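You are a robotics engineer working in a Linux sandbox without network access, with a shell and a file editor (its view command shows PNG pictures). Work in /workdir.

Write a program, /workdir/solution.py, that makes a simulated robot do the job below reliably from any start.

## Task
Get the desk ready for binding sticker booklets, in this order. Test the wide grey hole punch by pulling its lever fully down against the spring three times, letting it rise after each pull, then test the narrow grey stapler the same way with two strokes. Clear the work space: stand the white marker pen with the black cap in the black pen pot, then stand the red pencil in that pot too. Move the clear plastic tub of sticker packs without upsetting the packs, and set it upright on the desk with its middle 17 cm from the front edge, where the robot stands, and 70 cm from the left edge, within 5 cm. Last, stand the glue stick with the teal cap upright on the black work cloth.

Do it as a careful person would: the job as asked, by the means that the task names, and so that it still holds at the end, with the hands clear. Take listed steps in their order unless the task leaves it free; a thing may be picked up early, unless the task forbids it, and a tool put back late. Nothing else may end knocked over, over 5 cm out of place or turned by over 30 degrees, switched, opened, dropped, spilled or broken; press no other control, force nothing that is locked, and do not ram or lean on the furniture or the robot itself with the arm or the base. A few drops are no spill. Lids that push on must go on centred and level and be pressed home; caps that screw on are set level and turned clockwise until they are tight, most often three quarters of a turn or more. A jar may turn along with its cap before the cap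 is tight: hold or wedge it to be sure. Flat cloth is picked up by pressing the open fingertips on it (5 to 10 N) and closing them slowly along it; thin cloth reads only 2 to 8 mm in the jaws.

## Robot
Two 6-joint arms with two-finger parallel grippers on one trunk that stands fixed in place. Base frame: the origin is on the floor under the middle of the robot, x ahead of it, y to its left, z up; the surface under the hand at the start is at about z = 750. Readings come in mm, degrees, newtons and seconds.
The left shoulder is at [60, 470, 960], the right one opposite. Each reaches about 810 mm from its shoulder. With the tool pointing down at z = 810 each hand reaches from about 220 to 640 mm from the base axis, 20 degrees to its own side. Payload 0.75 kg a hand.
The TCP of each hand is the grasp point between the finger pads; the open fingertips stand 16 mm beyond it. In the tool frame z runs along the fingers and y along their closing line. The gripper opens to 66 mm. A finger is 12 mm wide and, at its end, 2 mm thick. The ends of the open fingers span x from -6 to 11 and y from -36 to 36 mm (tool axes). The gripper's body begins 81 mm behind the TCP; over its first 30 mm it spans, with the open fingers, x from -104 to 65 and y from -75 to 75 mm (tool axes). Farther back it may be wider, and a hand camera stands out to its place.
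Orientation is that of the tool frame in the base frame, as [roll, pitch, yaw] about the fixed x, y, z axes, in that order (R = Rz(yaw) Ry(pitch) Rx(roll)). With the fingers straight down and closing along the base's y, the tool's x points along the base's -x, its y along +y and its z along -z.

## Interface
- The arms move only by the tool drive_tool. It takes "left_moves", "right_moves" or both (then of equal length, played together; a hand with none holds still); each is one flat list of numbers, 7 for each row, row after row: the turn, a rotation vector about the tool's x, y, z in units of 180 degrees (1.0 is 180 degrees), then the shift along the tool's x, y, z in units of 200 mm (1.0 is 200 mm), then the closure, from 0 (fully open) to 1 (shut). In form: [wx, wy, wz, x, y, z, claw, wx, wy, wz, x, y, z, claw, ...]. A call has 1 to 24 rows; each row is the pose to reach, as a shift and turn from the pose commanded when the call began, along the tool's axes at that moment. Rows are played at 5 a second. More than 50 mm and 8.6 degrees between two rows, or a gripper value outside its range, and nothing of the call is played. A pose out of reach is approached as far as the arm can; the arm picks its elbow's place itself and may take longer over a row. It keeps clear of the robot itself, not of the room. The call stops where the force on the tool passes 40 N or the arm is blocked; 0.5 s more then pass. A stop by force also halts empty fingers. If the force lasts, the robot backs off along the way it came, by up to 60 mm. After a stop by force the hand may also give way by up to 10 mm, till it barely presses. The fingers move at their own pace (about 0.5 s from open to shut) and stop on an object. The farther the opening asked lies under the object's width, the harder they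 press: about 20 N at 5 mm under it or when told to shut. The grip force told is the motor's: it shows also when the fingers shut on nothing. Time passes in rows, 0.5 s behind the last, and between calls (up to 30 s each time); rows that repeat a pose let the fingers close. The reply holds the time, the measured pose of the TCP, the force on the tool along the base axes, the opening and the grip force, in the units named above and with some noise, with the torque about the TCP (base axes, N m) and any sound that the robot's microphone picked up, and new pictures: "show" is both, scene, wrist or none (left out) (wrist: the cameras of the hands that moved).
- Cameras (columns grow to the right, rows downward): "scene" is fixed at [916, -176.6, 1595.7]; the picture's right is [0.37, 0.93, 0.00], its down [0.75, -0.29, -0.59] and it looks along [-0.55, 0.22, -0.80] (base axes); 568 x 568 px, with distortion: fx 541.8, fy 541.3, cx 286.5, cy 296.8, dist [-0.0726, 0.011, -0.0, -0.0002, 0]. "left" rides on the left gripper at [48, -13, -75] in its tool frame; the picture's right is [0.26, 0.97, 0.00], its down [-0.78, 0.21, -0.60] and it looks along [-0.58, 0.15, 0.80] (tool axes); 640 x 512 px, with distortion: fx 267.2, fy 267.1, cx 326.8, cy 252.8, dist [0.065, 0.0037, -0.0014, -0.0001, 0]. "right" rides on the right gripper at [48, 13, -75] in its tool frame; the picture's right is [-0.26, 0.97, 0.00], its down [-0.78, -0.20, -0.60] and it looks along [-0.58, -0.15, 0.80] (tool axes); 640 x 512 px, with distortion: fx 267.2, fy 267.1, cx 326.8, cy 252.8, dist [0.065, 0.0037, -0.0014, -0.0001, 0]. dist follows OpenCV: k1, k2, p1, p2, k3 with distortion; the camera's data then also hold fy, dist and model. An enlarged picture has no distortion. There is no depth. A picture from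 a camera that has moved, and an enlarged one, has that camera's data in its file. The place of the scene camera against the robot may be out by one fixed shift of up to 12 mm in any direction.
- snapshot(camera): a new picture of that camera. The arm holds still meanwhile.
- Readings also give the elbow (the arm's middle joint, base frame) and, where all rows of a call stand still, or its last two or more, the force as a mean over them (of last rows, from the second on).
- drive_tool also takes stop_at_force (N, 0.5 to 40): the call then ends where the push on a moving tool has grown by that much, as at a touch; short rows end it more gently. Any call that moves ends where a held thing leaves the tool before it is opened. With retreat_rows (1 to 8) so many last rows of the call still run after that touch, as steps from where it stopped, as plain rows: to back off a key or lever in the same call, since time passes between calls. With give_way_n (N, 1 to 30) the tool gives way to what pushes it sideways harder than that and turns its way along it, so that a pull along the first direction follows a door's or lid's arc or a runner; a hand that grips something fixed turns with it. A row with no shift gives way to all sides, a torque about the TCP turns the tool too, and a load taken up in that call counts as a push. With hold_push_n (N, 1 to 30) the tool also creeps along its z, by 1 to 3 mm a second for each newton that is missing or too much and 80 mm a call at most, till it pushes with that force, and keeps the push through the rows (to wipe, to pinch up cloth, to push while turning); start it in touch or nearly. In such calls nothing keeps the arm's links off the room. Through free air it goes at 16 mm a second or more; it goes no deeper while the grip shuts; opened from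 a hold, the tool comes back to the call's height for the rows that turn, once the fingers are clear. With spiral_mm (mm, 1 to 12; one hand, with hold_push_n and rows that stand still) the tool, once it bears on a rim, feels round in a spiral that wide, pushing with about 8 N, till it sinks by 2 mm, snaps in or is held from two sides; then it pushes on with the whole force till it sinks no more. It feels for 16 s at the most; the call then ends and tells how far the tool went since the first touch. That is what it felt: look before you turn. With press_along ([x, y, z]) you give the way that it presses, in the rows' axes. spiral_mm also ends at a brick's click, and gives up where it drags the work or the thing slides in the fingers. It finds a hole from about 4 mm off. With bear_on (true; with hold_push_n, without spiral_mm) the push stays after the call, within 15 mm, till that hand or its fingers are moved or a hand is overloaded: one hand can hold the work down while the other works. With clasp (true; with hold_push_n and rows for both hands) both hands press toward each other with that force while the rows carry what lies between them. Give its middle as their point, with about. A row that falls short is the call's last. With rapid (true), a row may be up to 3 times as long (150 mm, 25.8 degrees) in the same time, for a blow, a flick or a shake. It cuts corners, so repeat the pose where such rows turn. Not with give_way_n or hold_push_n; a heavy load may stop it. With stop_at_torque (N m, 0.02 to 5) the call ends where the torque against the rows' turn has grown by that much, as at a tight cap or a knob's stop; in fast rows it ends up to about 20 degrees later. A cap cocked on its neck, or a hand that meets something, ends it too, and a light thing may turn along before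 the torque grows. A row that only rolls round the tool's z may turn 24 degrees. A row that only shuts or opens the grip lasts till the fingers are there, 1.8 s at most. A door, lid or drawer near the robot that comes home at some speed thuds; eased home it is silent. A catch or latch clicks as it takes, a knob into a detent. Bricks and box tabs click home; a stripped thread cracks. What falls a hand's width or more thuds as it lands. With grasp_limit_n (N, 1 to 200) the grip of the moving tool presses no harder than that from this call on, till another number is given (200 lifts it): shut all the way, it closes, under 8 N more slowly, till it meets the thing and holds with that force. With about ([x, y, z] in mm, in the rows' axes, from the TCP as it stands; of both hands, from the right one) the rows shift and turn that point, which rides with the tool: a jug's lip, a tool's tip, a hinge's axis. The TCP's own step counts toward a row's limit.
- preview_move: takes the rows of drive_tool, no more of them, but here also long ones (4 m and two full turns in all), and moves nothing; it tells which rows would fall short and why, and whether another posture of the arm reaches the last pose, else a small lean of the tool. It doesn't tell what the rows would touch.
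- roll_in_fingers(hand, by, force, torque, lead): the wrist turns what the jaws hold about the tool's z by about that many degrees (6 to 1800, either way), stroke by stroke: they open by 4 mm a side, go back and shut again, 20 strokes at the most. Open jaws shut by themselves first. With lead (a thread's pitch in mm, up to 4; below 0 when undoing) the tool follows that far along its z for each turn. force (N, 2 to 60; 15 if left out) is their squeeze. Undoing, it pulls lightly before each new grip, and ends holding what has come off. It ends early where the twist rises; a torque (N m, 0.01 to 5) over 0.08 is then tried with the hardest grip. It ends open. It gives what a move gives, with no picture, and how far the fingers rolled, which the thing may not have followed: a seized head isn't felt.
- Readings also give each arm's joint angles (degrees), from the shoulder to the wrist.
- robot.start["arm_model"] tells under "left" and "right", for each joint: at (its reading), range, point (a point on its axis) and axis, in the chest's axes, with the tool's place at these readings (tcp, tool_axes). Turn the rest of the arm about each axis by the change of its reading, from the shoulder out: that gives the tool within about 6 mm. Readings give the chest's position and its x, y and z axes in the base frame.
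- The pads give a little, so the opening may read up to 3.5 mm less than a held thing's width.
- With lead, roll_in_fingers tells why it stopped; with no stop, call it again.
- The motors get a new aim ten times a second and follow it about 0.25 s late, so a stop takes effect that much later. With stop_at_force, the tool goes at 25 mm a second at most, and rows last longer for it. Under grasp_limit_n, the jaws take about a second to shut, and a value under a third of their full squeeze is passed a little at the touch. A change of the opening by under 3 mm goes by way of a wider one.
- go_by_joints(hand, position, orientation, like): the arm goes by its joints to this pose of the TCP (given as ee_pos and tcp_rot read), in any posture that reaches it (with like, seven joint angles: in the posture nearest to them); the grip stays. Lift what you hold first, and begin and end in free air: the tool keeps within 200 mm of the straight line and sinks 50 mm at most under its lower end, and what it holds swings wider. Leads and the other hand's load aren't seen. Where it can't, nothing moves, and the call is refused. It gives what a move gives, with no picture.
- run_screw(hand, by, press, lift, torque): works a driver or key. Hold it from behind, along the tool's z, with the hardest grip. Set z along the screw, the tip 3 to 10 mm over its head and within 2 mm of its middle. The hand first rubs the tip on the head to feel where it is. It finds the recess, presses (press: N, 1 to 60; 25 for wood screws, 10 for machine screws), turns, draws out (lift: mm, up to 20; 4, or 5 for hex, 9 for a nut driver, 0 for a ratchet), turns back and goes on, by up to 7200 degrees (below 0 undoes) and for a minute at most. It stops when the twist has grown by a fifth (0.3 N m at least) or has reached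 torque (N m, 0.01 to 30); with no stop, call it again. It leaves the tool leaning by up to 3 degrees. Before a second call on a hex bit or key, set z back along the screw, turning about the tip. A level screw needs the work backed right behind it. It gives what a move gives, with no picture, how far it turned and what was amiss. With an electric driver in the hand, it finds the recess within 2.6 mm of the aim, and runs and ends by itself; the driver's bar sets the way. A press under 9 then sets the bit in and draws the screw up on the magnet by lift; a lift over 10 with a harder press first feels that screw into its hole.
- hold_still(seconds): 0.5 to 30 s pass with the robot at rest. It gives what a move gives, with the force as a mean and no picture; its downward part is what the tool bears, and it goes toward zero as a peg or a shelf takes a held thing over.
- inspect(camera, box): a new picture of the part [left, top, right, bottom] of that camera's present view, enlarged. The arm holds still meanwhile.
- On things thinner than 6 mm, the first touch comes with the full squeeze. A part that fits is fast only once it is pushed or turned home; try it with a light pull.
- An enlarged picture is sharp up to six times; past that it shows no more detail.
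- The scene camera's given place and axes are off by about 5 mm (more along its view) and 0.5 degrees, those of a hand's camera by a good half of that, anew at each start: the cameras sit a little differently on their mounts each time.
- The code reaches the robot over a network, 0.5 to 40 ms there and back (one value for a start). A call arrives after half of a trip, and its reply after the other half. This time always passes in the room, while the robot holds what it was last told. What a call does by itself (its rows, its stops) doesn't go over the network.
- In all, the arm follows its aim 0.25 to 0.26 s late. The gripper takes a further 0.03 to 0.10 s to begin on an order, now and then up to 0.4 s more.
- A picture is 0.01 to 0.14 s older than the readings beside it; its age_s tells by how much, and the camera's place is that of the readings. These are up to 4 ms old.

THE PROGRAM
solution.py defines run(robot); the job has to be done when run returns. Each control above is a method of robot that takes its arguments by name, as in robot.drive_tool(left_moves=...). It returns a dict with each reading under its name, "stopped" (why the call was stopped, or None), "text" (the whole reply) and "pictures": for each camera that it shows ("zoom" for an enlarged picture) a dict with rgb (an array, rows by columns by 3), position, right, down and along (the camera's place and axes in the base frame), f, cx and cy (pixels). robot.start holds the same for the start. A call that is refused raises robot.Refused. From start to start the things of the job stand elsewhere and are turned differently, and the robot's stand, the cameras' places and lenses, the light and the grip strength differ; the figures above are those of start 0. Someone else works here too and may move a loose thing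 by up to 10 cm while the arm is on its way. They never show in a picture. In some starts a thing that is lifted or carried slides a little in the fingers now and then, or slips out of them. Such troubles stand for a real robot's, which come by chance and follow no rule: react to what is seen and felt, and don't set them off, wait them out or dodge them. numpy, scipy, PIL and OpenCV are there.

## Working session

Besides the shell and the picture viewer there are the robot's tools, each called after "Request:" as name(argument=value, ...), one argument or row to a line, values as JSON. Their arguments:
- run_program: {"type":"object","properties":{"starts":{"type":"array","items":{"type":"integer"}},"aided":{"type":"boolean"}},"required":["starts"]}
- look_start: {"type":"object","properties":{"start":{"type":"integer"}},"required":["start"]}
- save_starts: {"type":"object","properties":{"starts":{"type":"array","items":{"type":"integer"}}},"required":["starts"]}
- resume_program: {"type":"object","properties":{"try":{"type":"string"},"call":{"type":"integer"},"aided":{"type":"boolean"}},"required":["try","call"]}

Start 0 reads:
clock: 0.0
left_ee_pos: [338.1, 246.5, 1106.6]
left_tcp_rot: [179.7, -0.3, 179.9]
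left_ft_force: [0.1, -0.7, 0.5]
left_wrist_torque: [0.01, 0.0, 0.05]
left_gripper_width: 65.9
left_grasp_force: 0.1
left_joint angles: [38.8, 0.5, 0.0, 80.5, 0.0, 99.5, 38.7]
left_elbow: [107.8, 430.7, 1256.2]
right_ee_pos: [350.0, -53.0, 1000.1]
right_tcp_rot: [-179.4, -0.5, -179.9]
right_ft_force: [0.4, 0.5, 1.0]
right_wrist_torque: [-0.06, 0.0, 0.01]
right_gripper_width: 66.1
right_grasp_force: 0.1
right_joint angles: [55.2, 32.5, 0.0, 53.9, 0.1, 94.4, 55.0]
right_elbow: [182.2, -298.3, 1180.5]
chest position: [0.0, 0.0, 960.1]
chest axes: [[1.0, 0.0, 0.0], [0.0, 1.0, 0.0], [0.0, 0.0, 1.0]]
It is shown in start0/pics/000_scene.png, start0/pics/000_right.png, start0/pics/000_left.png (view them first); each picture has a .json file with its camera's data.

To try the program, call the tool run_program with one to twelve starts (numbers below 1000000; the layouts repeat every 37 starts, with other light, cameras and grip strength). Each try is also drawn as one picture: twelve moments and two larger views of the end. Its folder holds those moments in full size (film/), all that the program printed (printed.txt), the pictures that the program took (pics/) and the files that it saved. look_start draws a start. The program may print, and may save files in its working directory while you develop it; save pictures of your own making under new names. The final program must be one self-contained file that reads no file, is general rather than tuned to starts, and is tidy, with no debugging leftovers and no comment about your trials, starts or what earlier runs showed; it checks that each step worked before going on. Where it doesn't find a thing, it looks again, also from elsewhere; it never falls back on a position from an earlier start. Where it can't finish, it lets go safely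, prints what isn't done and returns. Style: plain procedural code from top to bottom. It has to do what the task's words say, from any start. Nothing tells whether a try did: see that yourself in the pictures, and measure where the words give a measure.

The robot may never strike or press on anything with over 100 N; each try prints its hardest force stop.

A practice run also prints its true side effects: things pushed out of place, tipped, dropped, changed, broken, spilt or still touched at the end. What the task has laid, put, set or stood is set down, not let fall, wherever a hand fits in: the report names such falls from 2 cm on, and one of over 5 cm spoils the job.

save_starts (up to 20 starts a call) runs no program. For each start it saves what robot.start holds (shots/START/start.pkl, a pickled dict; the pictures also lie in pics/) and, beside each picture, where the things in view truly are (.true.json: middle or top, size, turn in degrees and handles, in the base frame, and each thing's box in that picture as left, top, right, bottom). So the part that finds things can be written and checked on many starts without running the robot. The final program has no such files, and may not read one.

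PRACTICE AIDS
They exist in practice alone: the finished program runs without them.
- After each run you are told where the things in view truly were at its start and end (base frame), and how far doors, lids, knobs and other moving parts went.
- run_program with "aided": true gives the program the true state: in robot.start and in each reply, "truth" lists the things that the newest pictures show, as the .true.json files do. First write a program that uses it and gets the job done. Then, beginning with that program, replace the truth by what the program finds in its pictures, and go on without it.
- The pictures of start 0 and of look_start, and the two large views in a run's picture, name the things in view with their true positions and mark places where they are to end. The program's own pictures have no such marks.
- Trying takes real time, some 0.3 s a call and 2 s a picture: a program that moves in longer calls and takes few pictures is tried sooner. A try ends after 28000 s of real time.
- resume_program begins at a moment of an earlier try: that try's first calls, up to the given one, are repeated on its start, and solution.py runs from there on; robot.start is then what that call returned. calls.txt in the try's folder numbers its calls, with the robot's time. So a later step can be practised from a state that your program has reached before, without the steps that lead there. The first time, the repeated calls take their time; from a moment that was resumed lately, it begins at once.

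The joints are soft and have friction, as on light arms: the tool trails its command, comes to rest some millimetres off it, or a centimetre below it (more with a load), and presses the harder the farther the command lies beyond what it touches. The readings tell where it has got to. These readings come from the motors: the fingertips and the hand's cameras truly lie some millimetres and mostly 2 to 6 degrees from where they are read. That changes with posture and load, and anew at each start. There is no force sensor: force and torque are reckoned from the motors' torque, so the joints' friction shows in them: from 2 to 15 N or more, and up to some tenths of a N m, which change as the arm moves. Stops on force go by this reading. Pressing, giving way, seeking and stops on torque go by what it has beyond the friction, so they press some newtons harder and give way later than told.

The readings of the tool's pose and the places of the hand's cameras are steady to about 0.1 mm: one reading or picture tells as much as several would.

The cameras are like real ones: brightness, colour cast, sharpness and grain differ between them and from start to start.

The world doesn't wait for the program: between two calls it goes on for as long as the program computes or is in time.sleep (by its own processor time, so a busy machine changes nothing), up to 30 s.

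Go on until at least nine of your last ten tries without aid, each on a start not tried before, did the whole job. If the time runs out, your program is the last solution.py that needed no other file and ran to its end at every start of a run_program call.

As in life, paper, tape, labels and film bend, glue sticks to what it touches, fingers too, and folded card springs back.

```bash
cd /workdir; ls -laR . | head -50; nproc; free -g; python3 -c "import numpy, scipy, cv2, PIL; print(numpy.__version__, scipy.__version__, cv2.__version__, PIL.__version__)"; pip list 2>/dev/null
```

```text
.:
total 16
drwxr-xr-x  4 agent agent 4096 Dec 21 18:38 .
drwxr-xr-x 22 root  root  4096 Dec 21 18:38 ..
drwxr-xr-x  2 agent agent 4096 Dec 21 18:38 pics
drwxr-xr-x  3 agent agent 4096 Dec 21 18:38 start0

./pics:
total 8
drwxr-xr-x 2 agent agent 4096 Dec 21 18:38 .
drwxr-xr-x 4 agent agent 4096 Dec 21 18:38 ..

./start0:
total 12
drwxr-xr-x 3 agent agent 4096 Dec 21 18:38 .
drwxr-xr-x 4 agent agent 4096 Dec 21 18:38 ..
drwxr-xr-x 2 agent agent 4096 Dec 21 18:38 pics

./start0/pics:
total 1328
drwxr-xr-x 2 agent agent   4096 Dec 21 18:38 .
drwxr-xr-x 3 agent agent   4096 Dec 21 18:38 ..
-rw-r--r-- 1 agent agent    273 Jan  1  1970 000_left.json
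-rw-r--r-- 1 agent agent 449659 Jan  1  1970 000_left.png
-rw-r--r-- 1 agent agent    275 Jan  1  1970 000_right.json
-rw-r--r-- 1 agent agent 396778 Jan  1  1970 000_right.png
-rw-r--r-- 1 agent agent    271 Jan  1  1970 000_scene.json
-rw-r--r-- 1 agent agent 488387 Jan  1  1970 000_scene.png
2
               total        used        free      shared  buff/cache   available
Mem:               3           0           3           0           0           3
Swap:              0           0           0
2.3.5 1.16.1 4.12.0 12.3.0
```

View /workdir/start0/pics/000_scene.png

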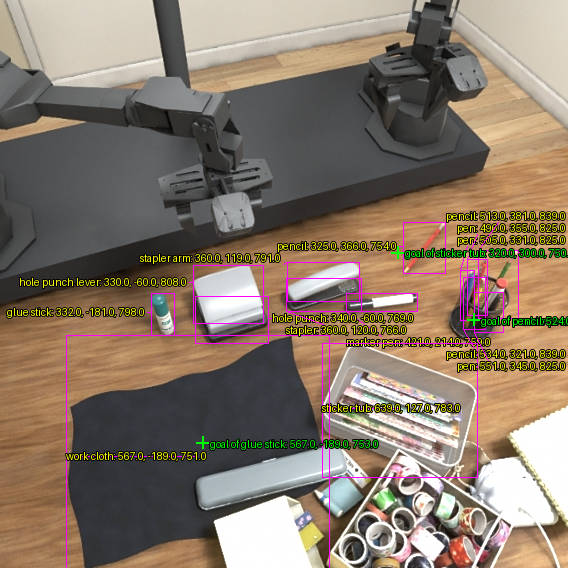

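View /workdir/start0/pics/000_right.png

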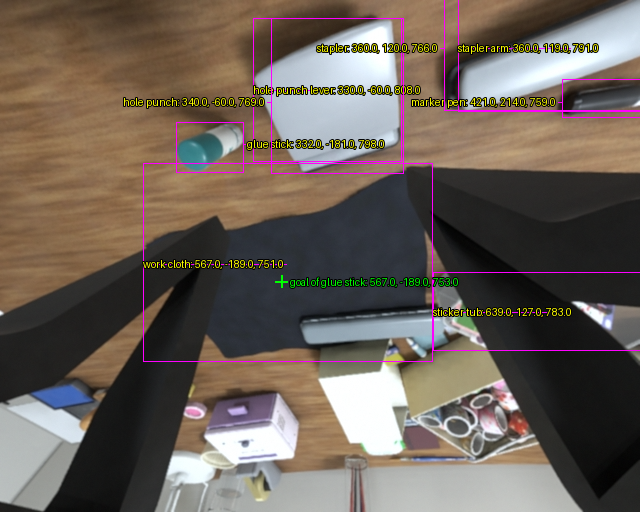

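View /workdir/start0/pics/000_left.png

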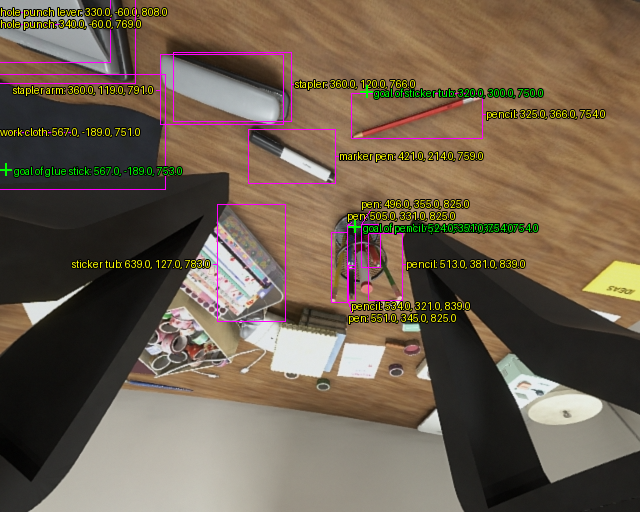

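Request:
save_starts(
  starts=[0,1,2,3,4,5,6,7,8,9,10,11,12,13,14,15,16,17,18,19],
)

```text
shots/0: start.pkl, pics/000_scene.true.json, pics/000_right.true.json, pics/000_left.true.json
shots/1: start.pkl, pics/000_scene.true.json, pics/000_right.true.json, pics/000_left.true.json
shots/2: start.pkl, pics/000_scene.true.json, pics/000_right.true.json, pics/000_left.true.json
shots/3: start.pkl, pics/000_scene.true.json, pics/000_right.true.json, pics/000_left.true.json
shots/4: start.pkl, pics/000_scene.true.json, pics/000_right.true.json, pics/000_left.true.json
shots/5: start.pkl, pics/000_scene.true.json, pics/000_right.true.json, pics/000_left.true.json
shots/6: start.pkl, pics/000_scene.true.json, pics/000_right.true.json, pics/000_left.true.json
shots/7: start.pkl, pics/000_scene.true.json, pics/000_right.true.json, pics/000_left.true.json
shots/8: start.pkl, pics/000_scene.true.json, pics/000_right.true.json, pics/000_left.true.json
shots/9: start.pkl, pics/000_scene.true.json, pics/000_right.true.json, pics/000_left.true.json
shots/10: start.pkl, pics/000_scene.true.json, pics/000_right.true.json, pics/000_left.true.json
shots/11: start.pkl, pics/000_scene.true.json, pics/000_right.true.json, pics/000_left.true.json
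shots/12: start.pkl, pics/000_scene.true.json, pics/000_right.true.json, pics/000_left.true.json
shots/13: start.pkl, pics/000_scene.true.json, pics/000_right.true.json, pics/000_left.true.json
shots/14: start.pkl, pics/000_scene.true.json, pics/000_right.true.json, pics/000_left.true.json
shots/15: start.pkl, pics/000_scene.true.json, pics/000_right.true.json, pics/000_left.true.json
shots/16: start.pkl, pics/000_scene.true.json, pics/000_right.true.json, pics/000_left.true.json
shots/17: start.pkl, pics/000_scene.true.json, pics/000_right.true.json, pics/000_left.true.json
shots/18: start.pkl, pics/000_scene.true.json, pics/000_right.true.json, pics/000_left.true.json
shots/19: start.pkl, pics/000_scene.true.json, pics/000_right.true.json, pics/000_left.true.json
```

```bash
cd /workdir; cat start0/pics/*.json; ls -R shots | head -40
```

```text
{"position": [290.2, 232.8, 1181.1], "right": [-0.2537, 0.9673, 0.0067], "down": [0.7799, 0.2005, 0.593], "along": [0.5722, 0.1557, -0.8052], "f": 267.2, "cx": 326.8, "cy": 252.8, "fy": 267.1, "dist": [0.065, 0.0037, -0.0014, -0.0001, 0], "model": "radial", "age_s": 0.018}{"position": [301.0, -39.5, 1075.2], "right": [0.2541, 0.9671, -0.0131], "down": [0.782, -0.1976, 0.5912], "along": [0.5691, -0.1604, -0.8065], "f": 267.2, "cx": 326.8, "cy": 252.8, "fy": 267.1, "dist": [0.065, 0.0037, -0.0014, -0.0001, 0], "model": "radial", "age_s": 0.037}{"position": [916.0, -176.6, 1595.7], "right": [0.3663, 0.9305, 0.0], "down": [0.7484, -0.2946, -0.5942], "along": [-0.553, 0.2176, -0.8043], "f": 541.8, "cx": 286.5, "cy": 296.8, "fy": 541.3, "dist": [-0.0726, 0.011, -0.0, -0.0002, 0], "model": "radial", "age_s": 0.086}shots:
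0
1
10
11
12
13
14
15
16
17
18
19
2
3
4
5
6
7
8
9

shots/0:
pics
start.pkl

shots/0/pics:
000_left.json
000_left.png
000_left.true.json
000_right.json
000_right.png
000_right.true.json
000_scene.json
000_scene.png
000_scene.true.json

shots/1:
pics
start.pkl
```

```bash
cd /workdir; cat shots/0/pics/000_scene.true.json; echo; python3 -c "
import pickle
d=pickle.load(open('shots/0/start.pkl','rb'))
for k,v in d.items():
    if k=='pictures':
        for c,p in v.items():
            print(c,{kk:(vv.shape if kk=='rgb' else vv) for kk,vv in p.items()})
    else: print(k,repr(v))
"
```

```text
{"time_s": 0.0, "things": [{"name": "hole punch lever", "centre": [330.0, -60.0, 808.0], "handles": [[303.0, -60.0, 822.0]], "moves": "turns", "axis": [0.0, -1.0, 0.0], "pivot": [369.0, -60.0, 784.0], "now": -0.0, "shut_open": [0.0, 16.0], "box": [193, 265, 263, 323]}, {"name": "stapler arm", "centre": [360.0, 119.0, 791.0], "handles": [[360.0, 160.0, 806.0]], "moves": "turns", "axis": [-1.0, 0.0, 0.0], "pivot": [360.0, 61.0, 774.0], "now": -0.0, "shut_open": [0.0, 9.0], "box": [287, 262, 359, 301]}, {"name": "marker pen", "centre": [421.0, 214.0, 759.0], "size": [135.0, 20.0, 18.0], "yaw": -102.0, "tilt": 0, "foot_top_z": [750.0, 768.0], "box": [346, 293, 417, 311]}, {"name": "pen pot", "top": [524.0, 351.0, 754.0], "size": [55.0, 55.0], "yaw": -131.0}, {"name": "pencil", "centre": [325.0, 366.0, 754.0], "size": [172.0, 8.0, 8.0], "yaw": -59.0, "tilt": 0, "foot_top_z": [750.0, 758.0], "box": [403, 222, 445, 273]}, {"name": "sticker tub", "centre": [639.0, 127.0, 783.0], "size": [219.0, 148.0, 66.0], "yaw": -135.0, "tilt": 0, "foot_top_z": [750.0, 816.0], "box": [322, 343, 477, 477]}, {"name": "desk front strip", "top": [275.0, 100.0, 750.0], "size": [1500.0, 230.0], "yaw": -90.0}, {"name":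 "glue stick", "centre": [332.0, -181.0, 798.0], "size": [25.0, 24.0, 97.0], "yaw": 101.0, "tilt": 0, "foot_top_z": [750.0, 847.0], "box": [151, 293, 174, 335]}, {"name": "work cloth", "centre": [567.0, -189.0, 751.0], "corners": [[690.0, 5.0, 751.0], [428.0, 27.0, 753.0], [428.0, -373.0, 754.0], [692.0, -393.0, 751.0]], "top_z": 755.0, "box": [66, 335, 329, 573]}, {"name": "hole punch", "centre": [340.0, -60.0, 769.0], "size": [115.0, 105.0, 38.0], "yaw": -90.0, "tilt": 0, "foot_top_z": [750.0, 788.0], "box": [195, 296, 268, 343]}, {"name": "stapler", "centre": [360.0, 120.0, 766.0], "size": [150.0, 38.0, 32.0], "yaw": -90.0, "tilt": 0, "foot_top_z": [750.0, 782.0], "box": [286, 278, 361, 311]}, {"name": "pen", "centre": [505.0, 331.0, 825.0], "size": [142.0, 12.0, 10.0], "yaw": 51.0, "tilt": 97, "foot_top_z": [753.0, 896.0], "box": [460, 270, 474, 320]}, {"name": "pencil", "centre": [534.0, 321.0, 839.0], "size": [172.0, 8.0, 8.0], "yaw": 110.0, "tilt": 96, "foot_top_z": [753.0, 925.0], "box": [463, 277, 485, 329]}, {"name": "pen", "centre": [496.0, 355.0, 825.0], "size": [142.0, 12.0, 10.0], "yaw": -11.0, "tilt": 83, "foot_top_z": [753.0, 896.0], "box": [467, 259, 487, 315]}, {"name": "pencil", "centre": [513.0, 381.0, 839.0], "size": [172.0, 8.0, 8.0], "yaw": -69.0, "tilt": 83, "foot_top_z": [753.0, 925.0], "box": [478, 250, 518, 318]}, {"name": "pen", "centre": [551.0, 345.0, 825.0], "size": [142.0, 12.0, 10.0], "yaw": 165.0, "tilt": 91, "foot_top_z": [753.0, 896.0], "box": [474, 292, 503, 332]}]}
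stopped None
text 'clock: 0.0\nleft_ee_pos: [338.1, 246.5, 1106.6]\nleft_tcp_rot: [179.7, -0.3, 179.9]\nleft_ft_force: [0.1, -0.7, 0.5]\nleft_wrist_torque: [0.01, 0.0, 0.05]\nleft_gripper_width: 65.9\nleft_grasp_force: 0.1\nleft_joint angles: [38.8, 0.5, 0.0, 80.5, 0.0, 99.5, 38.7]\nleft_elbow: [107.8, 430.7, 1256.2]\nright_ee_pos: [350.0, -53.0, 1000.1]\nright_tcp_rot: [-179.4, -0.5, -179.9]\nright_ft_force: [0.4, 0.5, 1.0]\nright_wrist_torque: [-0.06, 0.0, 0.01]\nright_gripper_width: 66.1\nright_grasp_force: 0.1\nright_joint angles: [55.2, 32.5, 0.0, 53.9, 0.1, 94.4, 55.0]\nright_elbow: [182.2, -298.3, 1180.5]\nchest position: [0.0, 0.0, 960.1]\nchest axes: [[1.0, 0.0, 0.0], [0.0, 1.0, 0.0], [0.0, 0.0, 1.0]]'
clock 0.0
left_ee_pos [338.1, 246.5, 1106.6]
left_tcp_rot [179.7, -0.3, 179.9]
left_ft_force [0.1, -0.7, 0.5]
left_wrist_torque [0.01, 0.0, 0.05]
left_gripper_width 65.9
left_grasp_force 0.1
left_joint angles [38.8, 0.5, 0.0, 80.5, 0.0, 99.5, 38.7]
left_elbow [107.8, 430.7, 1256.2]
right_ee_pos [350.0, -53.0, 1000.1]
right_tcp_rot [-179.4, -0.5, -179.9]
right_ft_force [0.4, 0.5, 1.0]
right_wrist_torque [-0.06, 0.0, 0.01]
right_gripper_width 66.1
right_grasp_force 0.1
right_joint angles [55.2, 32.5, 0.0, 53.9, 0.1, 94.4, 55.0]
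right_elbow [182.2, -298.3, 1180.5]
chest position [0.0, 0.0, 960.1]
chest axes [[1.0, 0.0, 0.0], [0.0, 1.0, 0.0], [0.0, 0.0, 1.0]]
scene {'position': array([ 916. , -176.6, 1595.7]), 'right': array([0.3663, 0.9305, 0.    ]), 'down': array([ 0.7484, -0.2946, -0.5942]), 'along': array([-0.553 ,  0.2176, -0.8043]), 'f': 541.8, 'cx': 286.5, 'cy': 296.8, 'fy': 541.3, 'dist': array([-0.0726,  0.011 , -0.    , -0.0002,  0.    ]), 'model': 'radial', 'age_s': 0.086, 'rgb': (568, 568, 3)}
right {'position': array([ 301. ,  -39.5, 1075.2]), 'right': array([ 0.2541,  0.9671, -0.0131]), 'down': array([ 0.782 , -0.1976,  0.5912]), 'along': array([ 0.5691, -0.1604, -0.8065]), 'f': 267.2, 'cx': 326.8, 'cy': 252.8, 'fy': 267.1, 'dist': array([ 0.065 ,  0.0037, -0.0014, -0.0001,  0.    ]), 'model': 'radial', 'age_s': 0.037, 'rgb': (512, 640, 3)}
left {'position': array([ 290.2,  232.8, 1181.1]), 'right': array([-0.2537,  0.9673,  0.0067]), 'down': array([0.7799, 0.2005, 0.593 ]), 'along': array([ 0.5722,  0.1557, -0.8052]), 'f': 267.2, 'cx': 326.8, 'cy': 252.8, 'fy': 267.1, 'dist': array([ 0.065 ,  0.0037, -0.0014, -0.0001,  0.    ]), 'model': 'radial', 'age_s': 0.018, 'rgb': (512, 640, 3)}
arm_model {'left': {'at': [38.81, 0.5, 0.0, 80.48, -0.03, 99.48, 38.67], 'range': [[-175.0, 175.0], [-104.0, 70.0], [0.0, 0.0], [2.0, 178.0], [-175.0, 175.0], [-105.0, 126.0], [-175.0, 175.0]], 'point': [[60.0, 470.0, -48.0], [60.0, 470.0, 0.0], [60.0, 470.0, 0.0], [108.5, 431.0, 299.5], [262.4, 307.2, 330.8], [339.3, 245.3, 346.5], [338.7, 245.9, 241.7]], 'axis': [[0.0, 0.0, -1.0], [0.6268, 0.7792, 0.0], [0.0, 0.0, 0.0], [0.6268, 0.7792, 0.0], [-0.7696, 0.619, -0.1566], [0.6267, 0.7792, 0.0004], [0.0061, -0.0054, 1.0]], 'slides': [False, False, False, False, False, False, False], 'tcp': [338.2, 246.4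, 146.7], 'tool_axes': [[-1.0, 0.0017, 0.0053], [0.0017, 1.0, 0.0054], [-0.0053, 0.0054, -1.0]]}, 'right': {'at': [55.18, 32.47, 0.0, 53.93, 0.12, 94.42, 55.0], 'range': [[-175.0, 175.0], [-104.0, 70.0], [0.0, 0.0], [2.0, 178.0], [-175.0, 175.0], [-105.0, 126.0], [-175.0, 175.0]], 'point': [[60.0, -470.0, -48.1], [60.0, -470.0, 0.0], [60.0, -470.0, 0.0], [180.7, -296.5, 221.1], [294.7, -132.7, 233.7], [351.7, -50.7, 239.9], [350.6, -51.9, 135.2]], 'axis': [[0.0, 0.0, 1.0], [-0.8209, 0.5711, 0.0], [0.0, 0.0, 0.0], [-0.8209, 0.5711, 0.0], [0.5699, 0.8193, 0.0627], [-0.821, 0.571, 0.0021], [-0.01, -0.0106, -0.9999]], 'slides': [False, False, False, False, False, False, False], 'tcp': [349.7, -52.9, 40.2], 'tool_axes': [[-1.0, -0.0023, 0.0092], [-0.0024, 0.9999, -0.0106], [-0.0092, -0.0106, -0.9999]]}}
```

Request:
save_starts(
  starts=[20,21,22,23,24,25,26,27,28,29,30,31,32,33,34,35,36,37,38,39],
)

```text
shots/20: start.pkl, pics/000_scene.true.json, pics/000_right.true.json, pics/000_left.true.json
shots/21: start.pkl, pics/000_scene.true.json, pics/000_right.true.json, pics/000_left.true.json
shots/22: start.pkl, pics/000_scene.true.json, pics/000_right.true.json, pics/000_left.true.json
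shots/23: start.pkl, pics/000_scene.true.json, pics/000_right.true.json, pics/000_left.true.json
shots/24: start.pkl, pics/000_scene.true.json, pics/000_right.true.json, pics/000_left.true.json
shots/25: start.pkl, pics/000_scene.true.json, pics/000_right.true.json, pics/000_left.true.json
shots/26: start.pkl, pics/000_scene.true.json, pics/000_right.true.json, pics/000_left.true.json
shots/27: start.pkl, pics/000_scene.true.json, pics/000_right.true.json, pics/000_left.true.json
shots/28: start.pkl, pics/000_scene.true.json, pics/000_right.true.json, pics/000_left.true.json
shots/29: start.pkl, pics/000_scene.true.json, pics/000_right.true.json, pics/000_left.true.json
shots/30: start.pkl, pics/000_scene.true.json, pics/000_right.true.json, pics/000_left.true.json
shots/31: start.pkl, pics/000_scene.true.json, pics/000_right.true.json, pics/000_left.true.json
shots/32: start.pkl, pics/000_scene.true.json, pics/000_right.true.json, pics/000_left.true.json
shots/33: start.pkl, pics/000_scene.true.json, pics/000_right.true.json, pics/000_left.true.json
shots/34: start.pkl, pics/000_scene.true.json, pics/000_right.true.json, pics/000_left.true.json
shots/35: start.pkl, pics/000_scene.true.json, pics/000_right.true.json, pics/000_left.true.json
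shots/36: start.pkl, pics/000_scene.true.json, pics/000_right.true.json, pics/000_left.true.json
shots/37: start.pkl, pics/000_scene.true.json, pics/000_right.true.json, pics/000_left.true.json
shots/38: start.pkl, pics/000_scene.true.json, pics/000_right.true.json, pics/000_left.true.json
shots/39: start.pkl, pics/000_scene.true.json, pics/000_right.true.json, pics/000_left.true.json
```

```bash
cd /workdir; mkdir -p dev viz; cat > dev/common.py <<'E'
import pickle, json, numpy as np, cv2
def load(s):
    d=pickle.load(open(f'/workdir/shots/{s}/start.pkl','rb'))
    return d
def truth(s):
    out=[]
    seen=set()
    for c in ['scene','left','right']:
        try: t=json.load(open(f'/workdir/shots/{s}/pics/000_{c}.true.json'))['things']
        except Exception: continue
        for x in t:
            key=(x['name'],tuple(x.get('centre',x.get('top'))))
            if key not in seen:
                seen.add(key); out.append(x)
    return out
def save(name,rgb): cv2.imwrite('/workdir/viz/'+name,np.ascontiguousarray(rgb[...,::-1]))
def sheet(ims,cols):
    h=max(i.shape[0] for i in ims); w=max(i.shape[1] for i in ims)
    rows=(len(ims)+cols-1)//cols
    o=np.zeros((rows*h,cols*w,3),np.uint8)
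    for k,i in enumerate(ims):
        o[k//cols*h:k//cols*h+i.shape[0],k%cols*w:k%cols*w+i.shape[1]]=i
    return o
E
cd dev; python3 -c "
from common import *
for g in range(0,40,6):
    ims=[]
    for s in range(g,min(g+6,40)):
        im=load(s)['pictures']['scene']['rgb'].copy()
        cv2.putText(im,str(s),(5,25),0,0.9,(255,0,0),2)
        ims.append(im)
    save(f'sheet{g}.png',sheet(ims,3))
for s in range(40):
    t=truth(s)
    def g(n):
        return [x for x in t if x['name']==n]
    l=f'{s:2d} '
    for n in ['hole punch','stapler','marker pen','pencil','pen pot','sticker tub','glue stick','work cloth','desk front strip']:
        xs=g(n)
        if n=='pencil': xs=[x for x in xs if x['tilt']<30]
        if not xs: l+=n[:5]+' none | '; continue
        x=xs[0]
        c=x.get('centre',x.get('top'))
        l+=f\"{n[:4]} {c[0]:.0f},{c[1]:.0f},{c[2]:.0f} y{x.get('yaw',0):.0f} | \"
    print(l)
"
```

```text
 0 hole 340,-60,769 y-90 | stap 360,120,766 y-90 | mark 421,214,759 y-102 | penc 325,366,754 y-59 | pen  524,351,754 y-131 | stic 639,127,783 y-135 | glue 332,-181,798 y101 | work 567,-189,751 y0 | desk 275,100,750 y-90 | 
 1 hole 340,-110,769 y-90 | stap 360,70,766 y-90 | mark 438,181,759 y87 | penc 342,354,754 y-176 | pen  591,324,754 y-83 | stic 639,77,783 y-135 | glue 363,-256,798 y-128 | work 567,-239,751 y0 | desk 275,50,750 y-90 | 
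 2 hole 290,-60,769 y-90 | stap 310,120,766 y-90 | mark 394,231,759 y-127 | penc 252,437,754 y-60 | pen  524,505,754 y-117 | stic 589,127,783 y-135 | glue 300,-161,798 y136 | work 517,-189,751 y0 | desk 225,100,750 y-90 | 
 3 hole 340,-110,769 y-90 | stap 360,70,766 y-90 | mark 418,85,759 y-100 | penc 301,247,754 y-80 | pen  584,277,754 y-154 | stic 639,77,783 y-135 | glue 358,-255,798 y-15 | work 567,-239,751 y0 | desk 275,50,750 y-90 | 
 4 hole 340,-110,769 y-90 | stap 360,70,766 y-90 | mark 449,245,759 y-78 | penc 244,285,754 y133 | pen  569,400,754 y-98 | stic 639,77,783 y-135 | glue 378,-215,798 y40 | work 567,-239,751 y0 | desk 275,50,750 y-90 | 
 5 hole 290,-160,769 y-90 | stap 310,20,766 y-90 | mark 346,199,759 y-114 | penc 321,325,754 y4 | pen  495,313,754 y82 | stic 589,27,783 y-135 | glue 340,-280,798 y54 | work 517,-289,751 y0 | desk 225,0,750 y-90 | 
 6 hole 340,-310,769 y-90 | stap 360,-130,766 y-90 | mark 468,-88,759 y81 | penc 318,105,754 y124 | pen  612,134,754 y-88 | stic 639,-123,783 y-135 | glue 355,-410,798 y153 | work 567,-439,751 y0 | desk 275,-150,750 y-90 | 
 7 hole 340,-110,769 y-90 | stap 360,70,766 y-90 | mark 513,239,759 y5 | penc 335,227,754 y-162 | pen  572,466,754 y44 | stic 639,77,783 y-135 | glue 384,-206,798 y-102 | work 567,-239,751 y0 | desk 275,50,750 y-90 | 
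 8 hole 340,-110,769 y-90 | stap 360,70,766 y-90 | mark 456,182,759 y82 | penc 293,374,754 y-22 | pen  514,420,754 y104 | stic 639,77,783 y-135 | glue 361,-252,798 y-79 | work 567,-239,751 y0 | desk 275,50,750 y-90 | 
 9 hole 340,-110,769 y-90 | stap 360,70,766 y-90 | mark 465,105,759 y92 | penc 381,303,754 y-137 | pen  561,287,754 y101 | stic 639,77,783 y-135 | glue 356,-218,798 y-61 | work 567,-239,751 y0 | desk 275,50,750 y-90 | 
10 hole 340,-110,769 y-90 | stap 360,70,766 y-90 | mark 462,132,759 y-96 | penc 273,246,754 y-178 | pen  618,312,754 y-169 | stic 639,77,783 y-135 | glue 352,-221,798 y172 | work 567,-239,751 y0 | desk 275,50,750 y-90 | 
11 hole 340,-310,769 y-90 | stap 360,-130,766 y-90 | mark 442,-153,759 y115 | penc 328,150,754 y-82 | pen  550,254,754 y63 | stic 639,-123,783 y-135 | glue 372,-418,798 y40 | work 567,-439,751 y0 | desk 275,-150,750 y-90 | 
12 hole 290,-110,769 y-90 | stapl none | mark 380,217,759 y101 | penc 247,360,754 y-66 | pen  556,351,754 y-154 | stic 589,77,783 y-135 | glue 318,-259,798 y-168 | work 517,-239,751 y0 | desk 225,50,750 y-90 | 
13 hole 290,-160,769 y-90 | stap 310,20,766 y-90 | mark 401,17,759 y-109 | penc 336,313,754 y-103 | pen  585,281,754 y-26 | stic 589,27,783 y-135 | glue 281,-307,798 y5 | work 517,-289,751 y0 | desk 225,0,750 y-90 | 
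14 hole 340,-110,769 y-90 | stap 360,70,766 y-90 | mark 451,136,759 y-116 | penc 273,333,754 y57 | pen  655,343,754 y-104 | stic 639,77,783 y-135 | glue 395,-210,798 y-134 | work 567,-239,751 y0 | desk 275,50,750 y-90 | 
15 hole 340,-110,769 y-90 | stap 360,70,766 y-90 | mark 430,113,759 y100 | penc 325,303,754 y-170 | pen p none | stic 639,77,783 y-135 | glue 386,-215,798 y111 | work 567,-239,751 y0 | desk 275,50,750 y-90 | 
16 hole 340,-310,769 y-90 | stap 360,-130,766 y-90 | mark 502,62,759 y161 | penc 347,105,754 y-116 | pen  505,272,754 y-64 | stic 639,-123,783 y-135 | glue 370,-454,798 y69 | work 567,-439,751 y0 | desk 275,-150,750 y-90 | 
17 hole 340,-60,769 y-90 | stap 360,120,766 y-90 | mark 460,192,759 y69 | penc 327,397,754 y110 | pen  618,369,754 y-43 | stic 639,127,783 y-135 | glue 380,-169,798 y43 | work 567,-189,751 y0 | desk 275,100,750 y-90 | 
18 hole 340,-60,769 y-90 | stap 360,120,766 y-90 | mark 439,145,759 y-79 | penc 355,428,754 y-122 | pen  673,359,754 y-55 | stic 639,127,783 y-135 | glue 374,-143,798 y178 | work 567,-189,751 y0 | desk 275,100,750 y-90 | 
19 hole 340,-110,769 y-90 | stap 360,70,766 y-90 | mark 474,205,759 y82 | penc 282,364,754 y-77 | pen  626,352,754 y86 | stic 639,77,783 y-135 | glue 331,-231,798 y33 | work 567,-239,751 y0 | desk 275,50,750 y-90 | 
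20 hole 340,-110,769 y-90 | stapl none | mark 449,141,759 y-80 | penc 392,364,754 y59 | pen  608,286,754 y-113 | stic 639,77,783 y-135 | glue 333,-222,798 y-20 | work 567,-239,751 y0 | desk 275,50,750 y-90 | 
21 hole 340,-110,769 y-90 | stapl none | mark 444,73,759 y-125 | penc 332,320,754 y49 | pen  639,322,754 y49 | stic 639,77,783 y-135 | glue 375,-226,798 y5 | work 567,-239,751 y0 | desk 275,50,750 y-90 | 
22 hole 340,-110,769 y-90 | stap 360,70,766 y-90 | mark 422,169,759 y88 | penc 287,230,754 y17 | pen  585,340,754 y-30 | stic 639,77,783 y-135 | glue 388,-242,798 y133 | work 567,-239,751 y0 | desk 275,50,750 y-90 | 
23 hole 340,-310,769 y-90 | stap 360,-130,766 y-90 | mark 433,-14,759 y-103 | penc 270,40,754 y-139 | pen  592,246,754 y-41 | stic 639,-123,783 y-135 | glue 379,-403,798 y-74 | work 567,-439,751 y0 | desk 275,-150,750 y-90 | 
24 hole  none | stapl none | mark 482,249,759 y174 | penc 337,261,754 y-106 | pen  536,398,754 y57 | stic 639,77,783 y-135 | glue 366,-241,798 y73 | work 567,-239,751 y0 | desk 275,50,750 y-90 | 
25 hole 340,-110,769 y-90 | stap 360,70,766 y-90 | mark 421,106,759 y84 | penc 309,231,754 y-50 | pen  543,359,754 y-161 | stic 639,77,783 y-135 | glue 379,-241,798 y-37 | work 567,-239,751 y0 | desk 275,50,750 y-90 | 
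26 hole 340,-310,769 y-90 | stap 360,-130,766 y-90 | mark 469,-41,759 y90 | penc 339,5,754 y-14 | pen  552,153,754 y140 | stic 639,-123,783 y-135 | glue 383,-419,798 y-64 | work 567,-439,751 y0 | desk 275,-150,750 y-90 | 
27 hole 340,-110,769 y-90 | stap 360,70,766 y-90 | mark 426,58,759 y-93 | penc 334,225,754 y153 | pen  600,375,754 y-65 | stic 639,77,783 y-135 | glue 343,-203,798 y-85 | work 567,-239,751 y0 | desk 275,50,750 y-90 | 
28 hole 340,-310,769 y-90 | stap 360,-130,766 y-90 | mark 474,-33,759 y86 | penc 285,37,754 y92 | pen p none | stic 639,-123,783 y-135 | glue 342,-427,798 y80 | work 567,-439,751 y0 | desk 275,-150,750 y-90 | 
29 hole 290,-110,769 y-90 | stap 310,70,766 y-90 | mark 394,83,759 y96 | penc 307,313,754 y41 | pen  629,321,754 y-114 | stic 589,77,783 y-135 | glue 306,-204,798 y-81 | work 517,-239,751 y0 | desk 225,50,750 y-90 | 
30 hole 340,-110,769 y-90 | stap 360,70,766 y-90 | mark 454,229,759 y-64 | penc 321,276,754 y42 | pen  574,302,754 y-123 | stic 639,77,783 y-135 | glue 370,-245,798 y67 | work 567,-239,751 y0 | desk 275,50,750 y-90 | 
31 hole 340,-110,769 y-90 | stap 360,70,766 y-90 | mark 422,254,759 y-84 | penc 308,229,754 y-101 | pen  614,359,754 y38 | stic 639,77,783 y-135 | glue 369,-204,798 y-143 | work 567,-239,751 y0 | desk 275,50,750 y-90 | 
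32 hole 290,-110,769 y-90 | stap 310,70,766 y-90 | mark 428,179,759 y-83 | penc 241,279,754 y-78 | pen  458,462,754 y43 | stic 589,77,783 y-135 | glue 322,-200,798 y61 | work 517,-239,751 y0 | desk 225,50,750 y-90 | 
33 hole 340,-110,769 y-90 | stap 360,70,766 y-90 | mark 426,80,759 y-110 | penc 365,270,754 y-170 | pen p none | stic 639,77,783 y-135 | glue 336,-208,798 y138 | work 567,-239,751 y0 | desk 275,50,750 y-90 | 
34 hole 340,-110,769 y-90 | stap 360,70,766 y-90 | mark 457,101,759 y-86 | penc 304,323,754 y35 | pen  555,295,754 y-152 | stic 639,77,783 y-135 | glue 334,-239,798 y48 | work 567,-239,751 y0 | desk 275,50,750 y-90 | 
35 hole 340,-310,769 y-90 | stap 360,-130,766 y-90 | mark 434,-18,759 y79 | penc 290,164,754 y168 | pen  562,267,754 y-6 | stic 639,-123,783 y-135 | glue 381,-436,798 y-41 | work 567,-439,751 y0 | desk 275,-150,750 y-90 | 
36 hole 340,-110,769 y-90 | stap 360,70,766 y-90 | mark 376,206,759 y-3 | penc 400,333,754 y38 | pen  614,283,754 y138 | stic 639,77,783 y-135 | glue 336,-205,798 y169 | work 567,-239,751 y0 | desk 275,50,750 y-90 | 
37 hole 340,-60,769 y-90 | stap 360,120,766 y-90 | mark 421,214,759 y-102 | penc 325,366,754 y-59 | pen  524,351,754 y-131 | stic 639,127,783 y-135 | glue 332,-181,798 y100 | work 567,-189,751 y0 | desk 275,100,750 y-90 | 
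38 hole 340,-110,769 y-90 | stap 360,70,766 y-90 | mark 438,181,759 y87 | penc 342,354,754 y-176 | pen  591,324,754 y-83 | stic 639,77,783 y-135 | glue 363,-256,798 y-128 | work 567,-239,751 y0 | desk 275,50,750 y-90 | 
39 hole 290,-60,769 y-90 | stap 310,120,766 y-90 | mark 394,231,759 y-127 | penc 252,437,754 y-60 | pen  524,505,754 y-117 | stic 589,127,783 y-135 | glue 300,-161,798 y135 | work 517,-189,751 y0 | desk 225,100,750 y-90 | 
```

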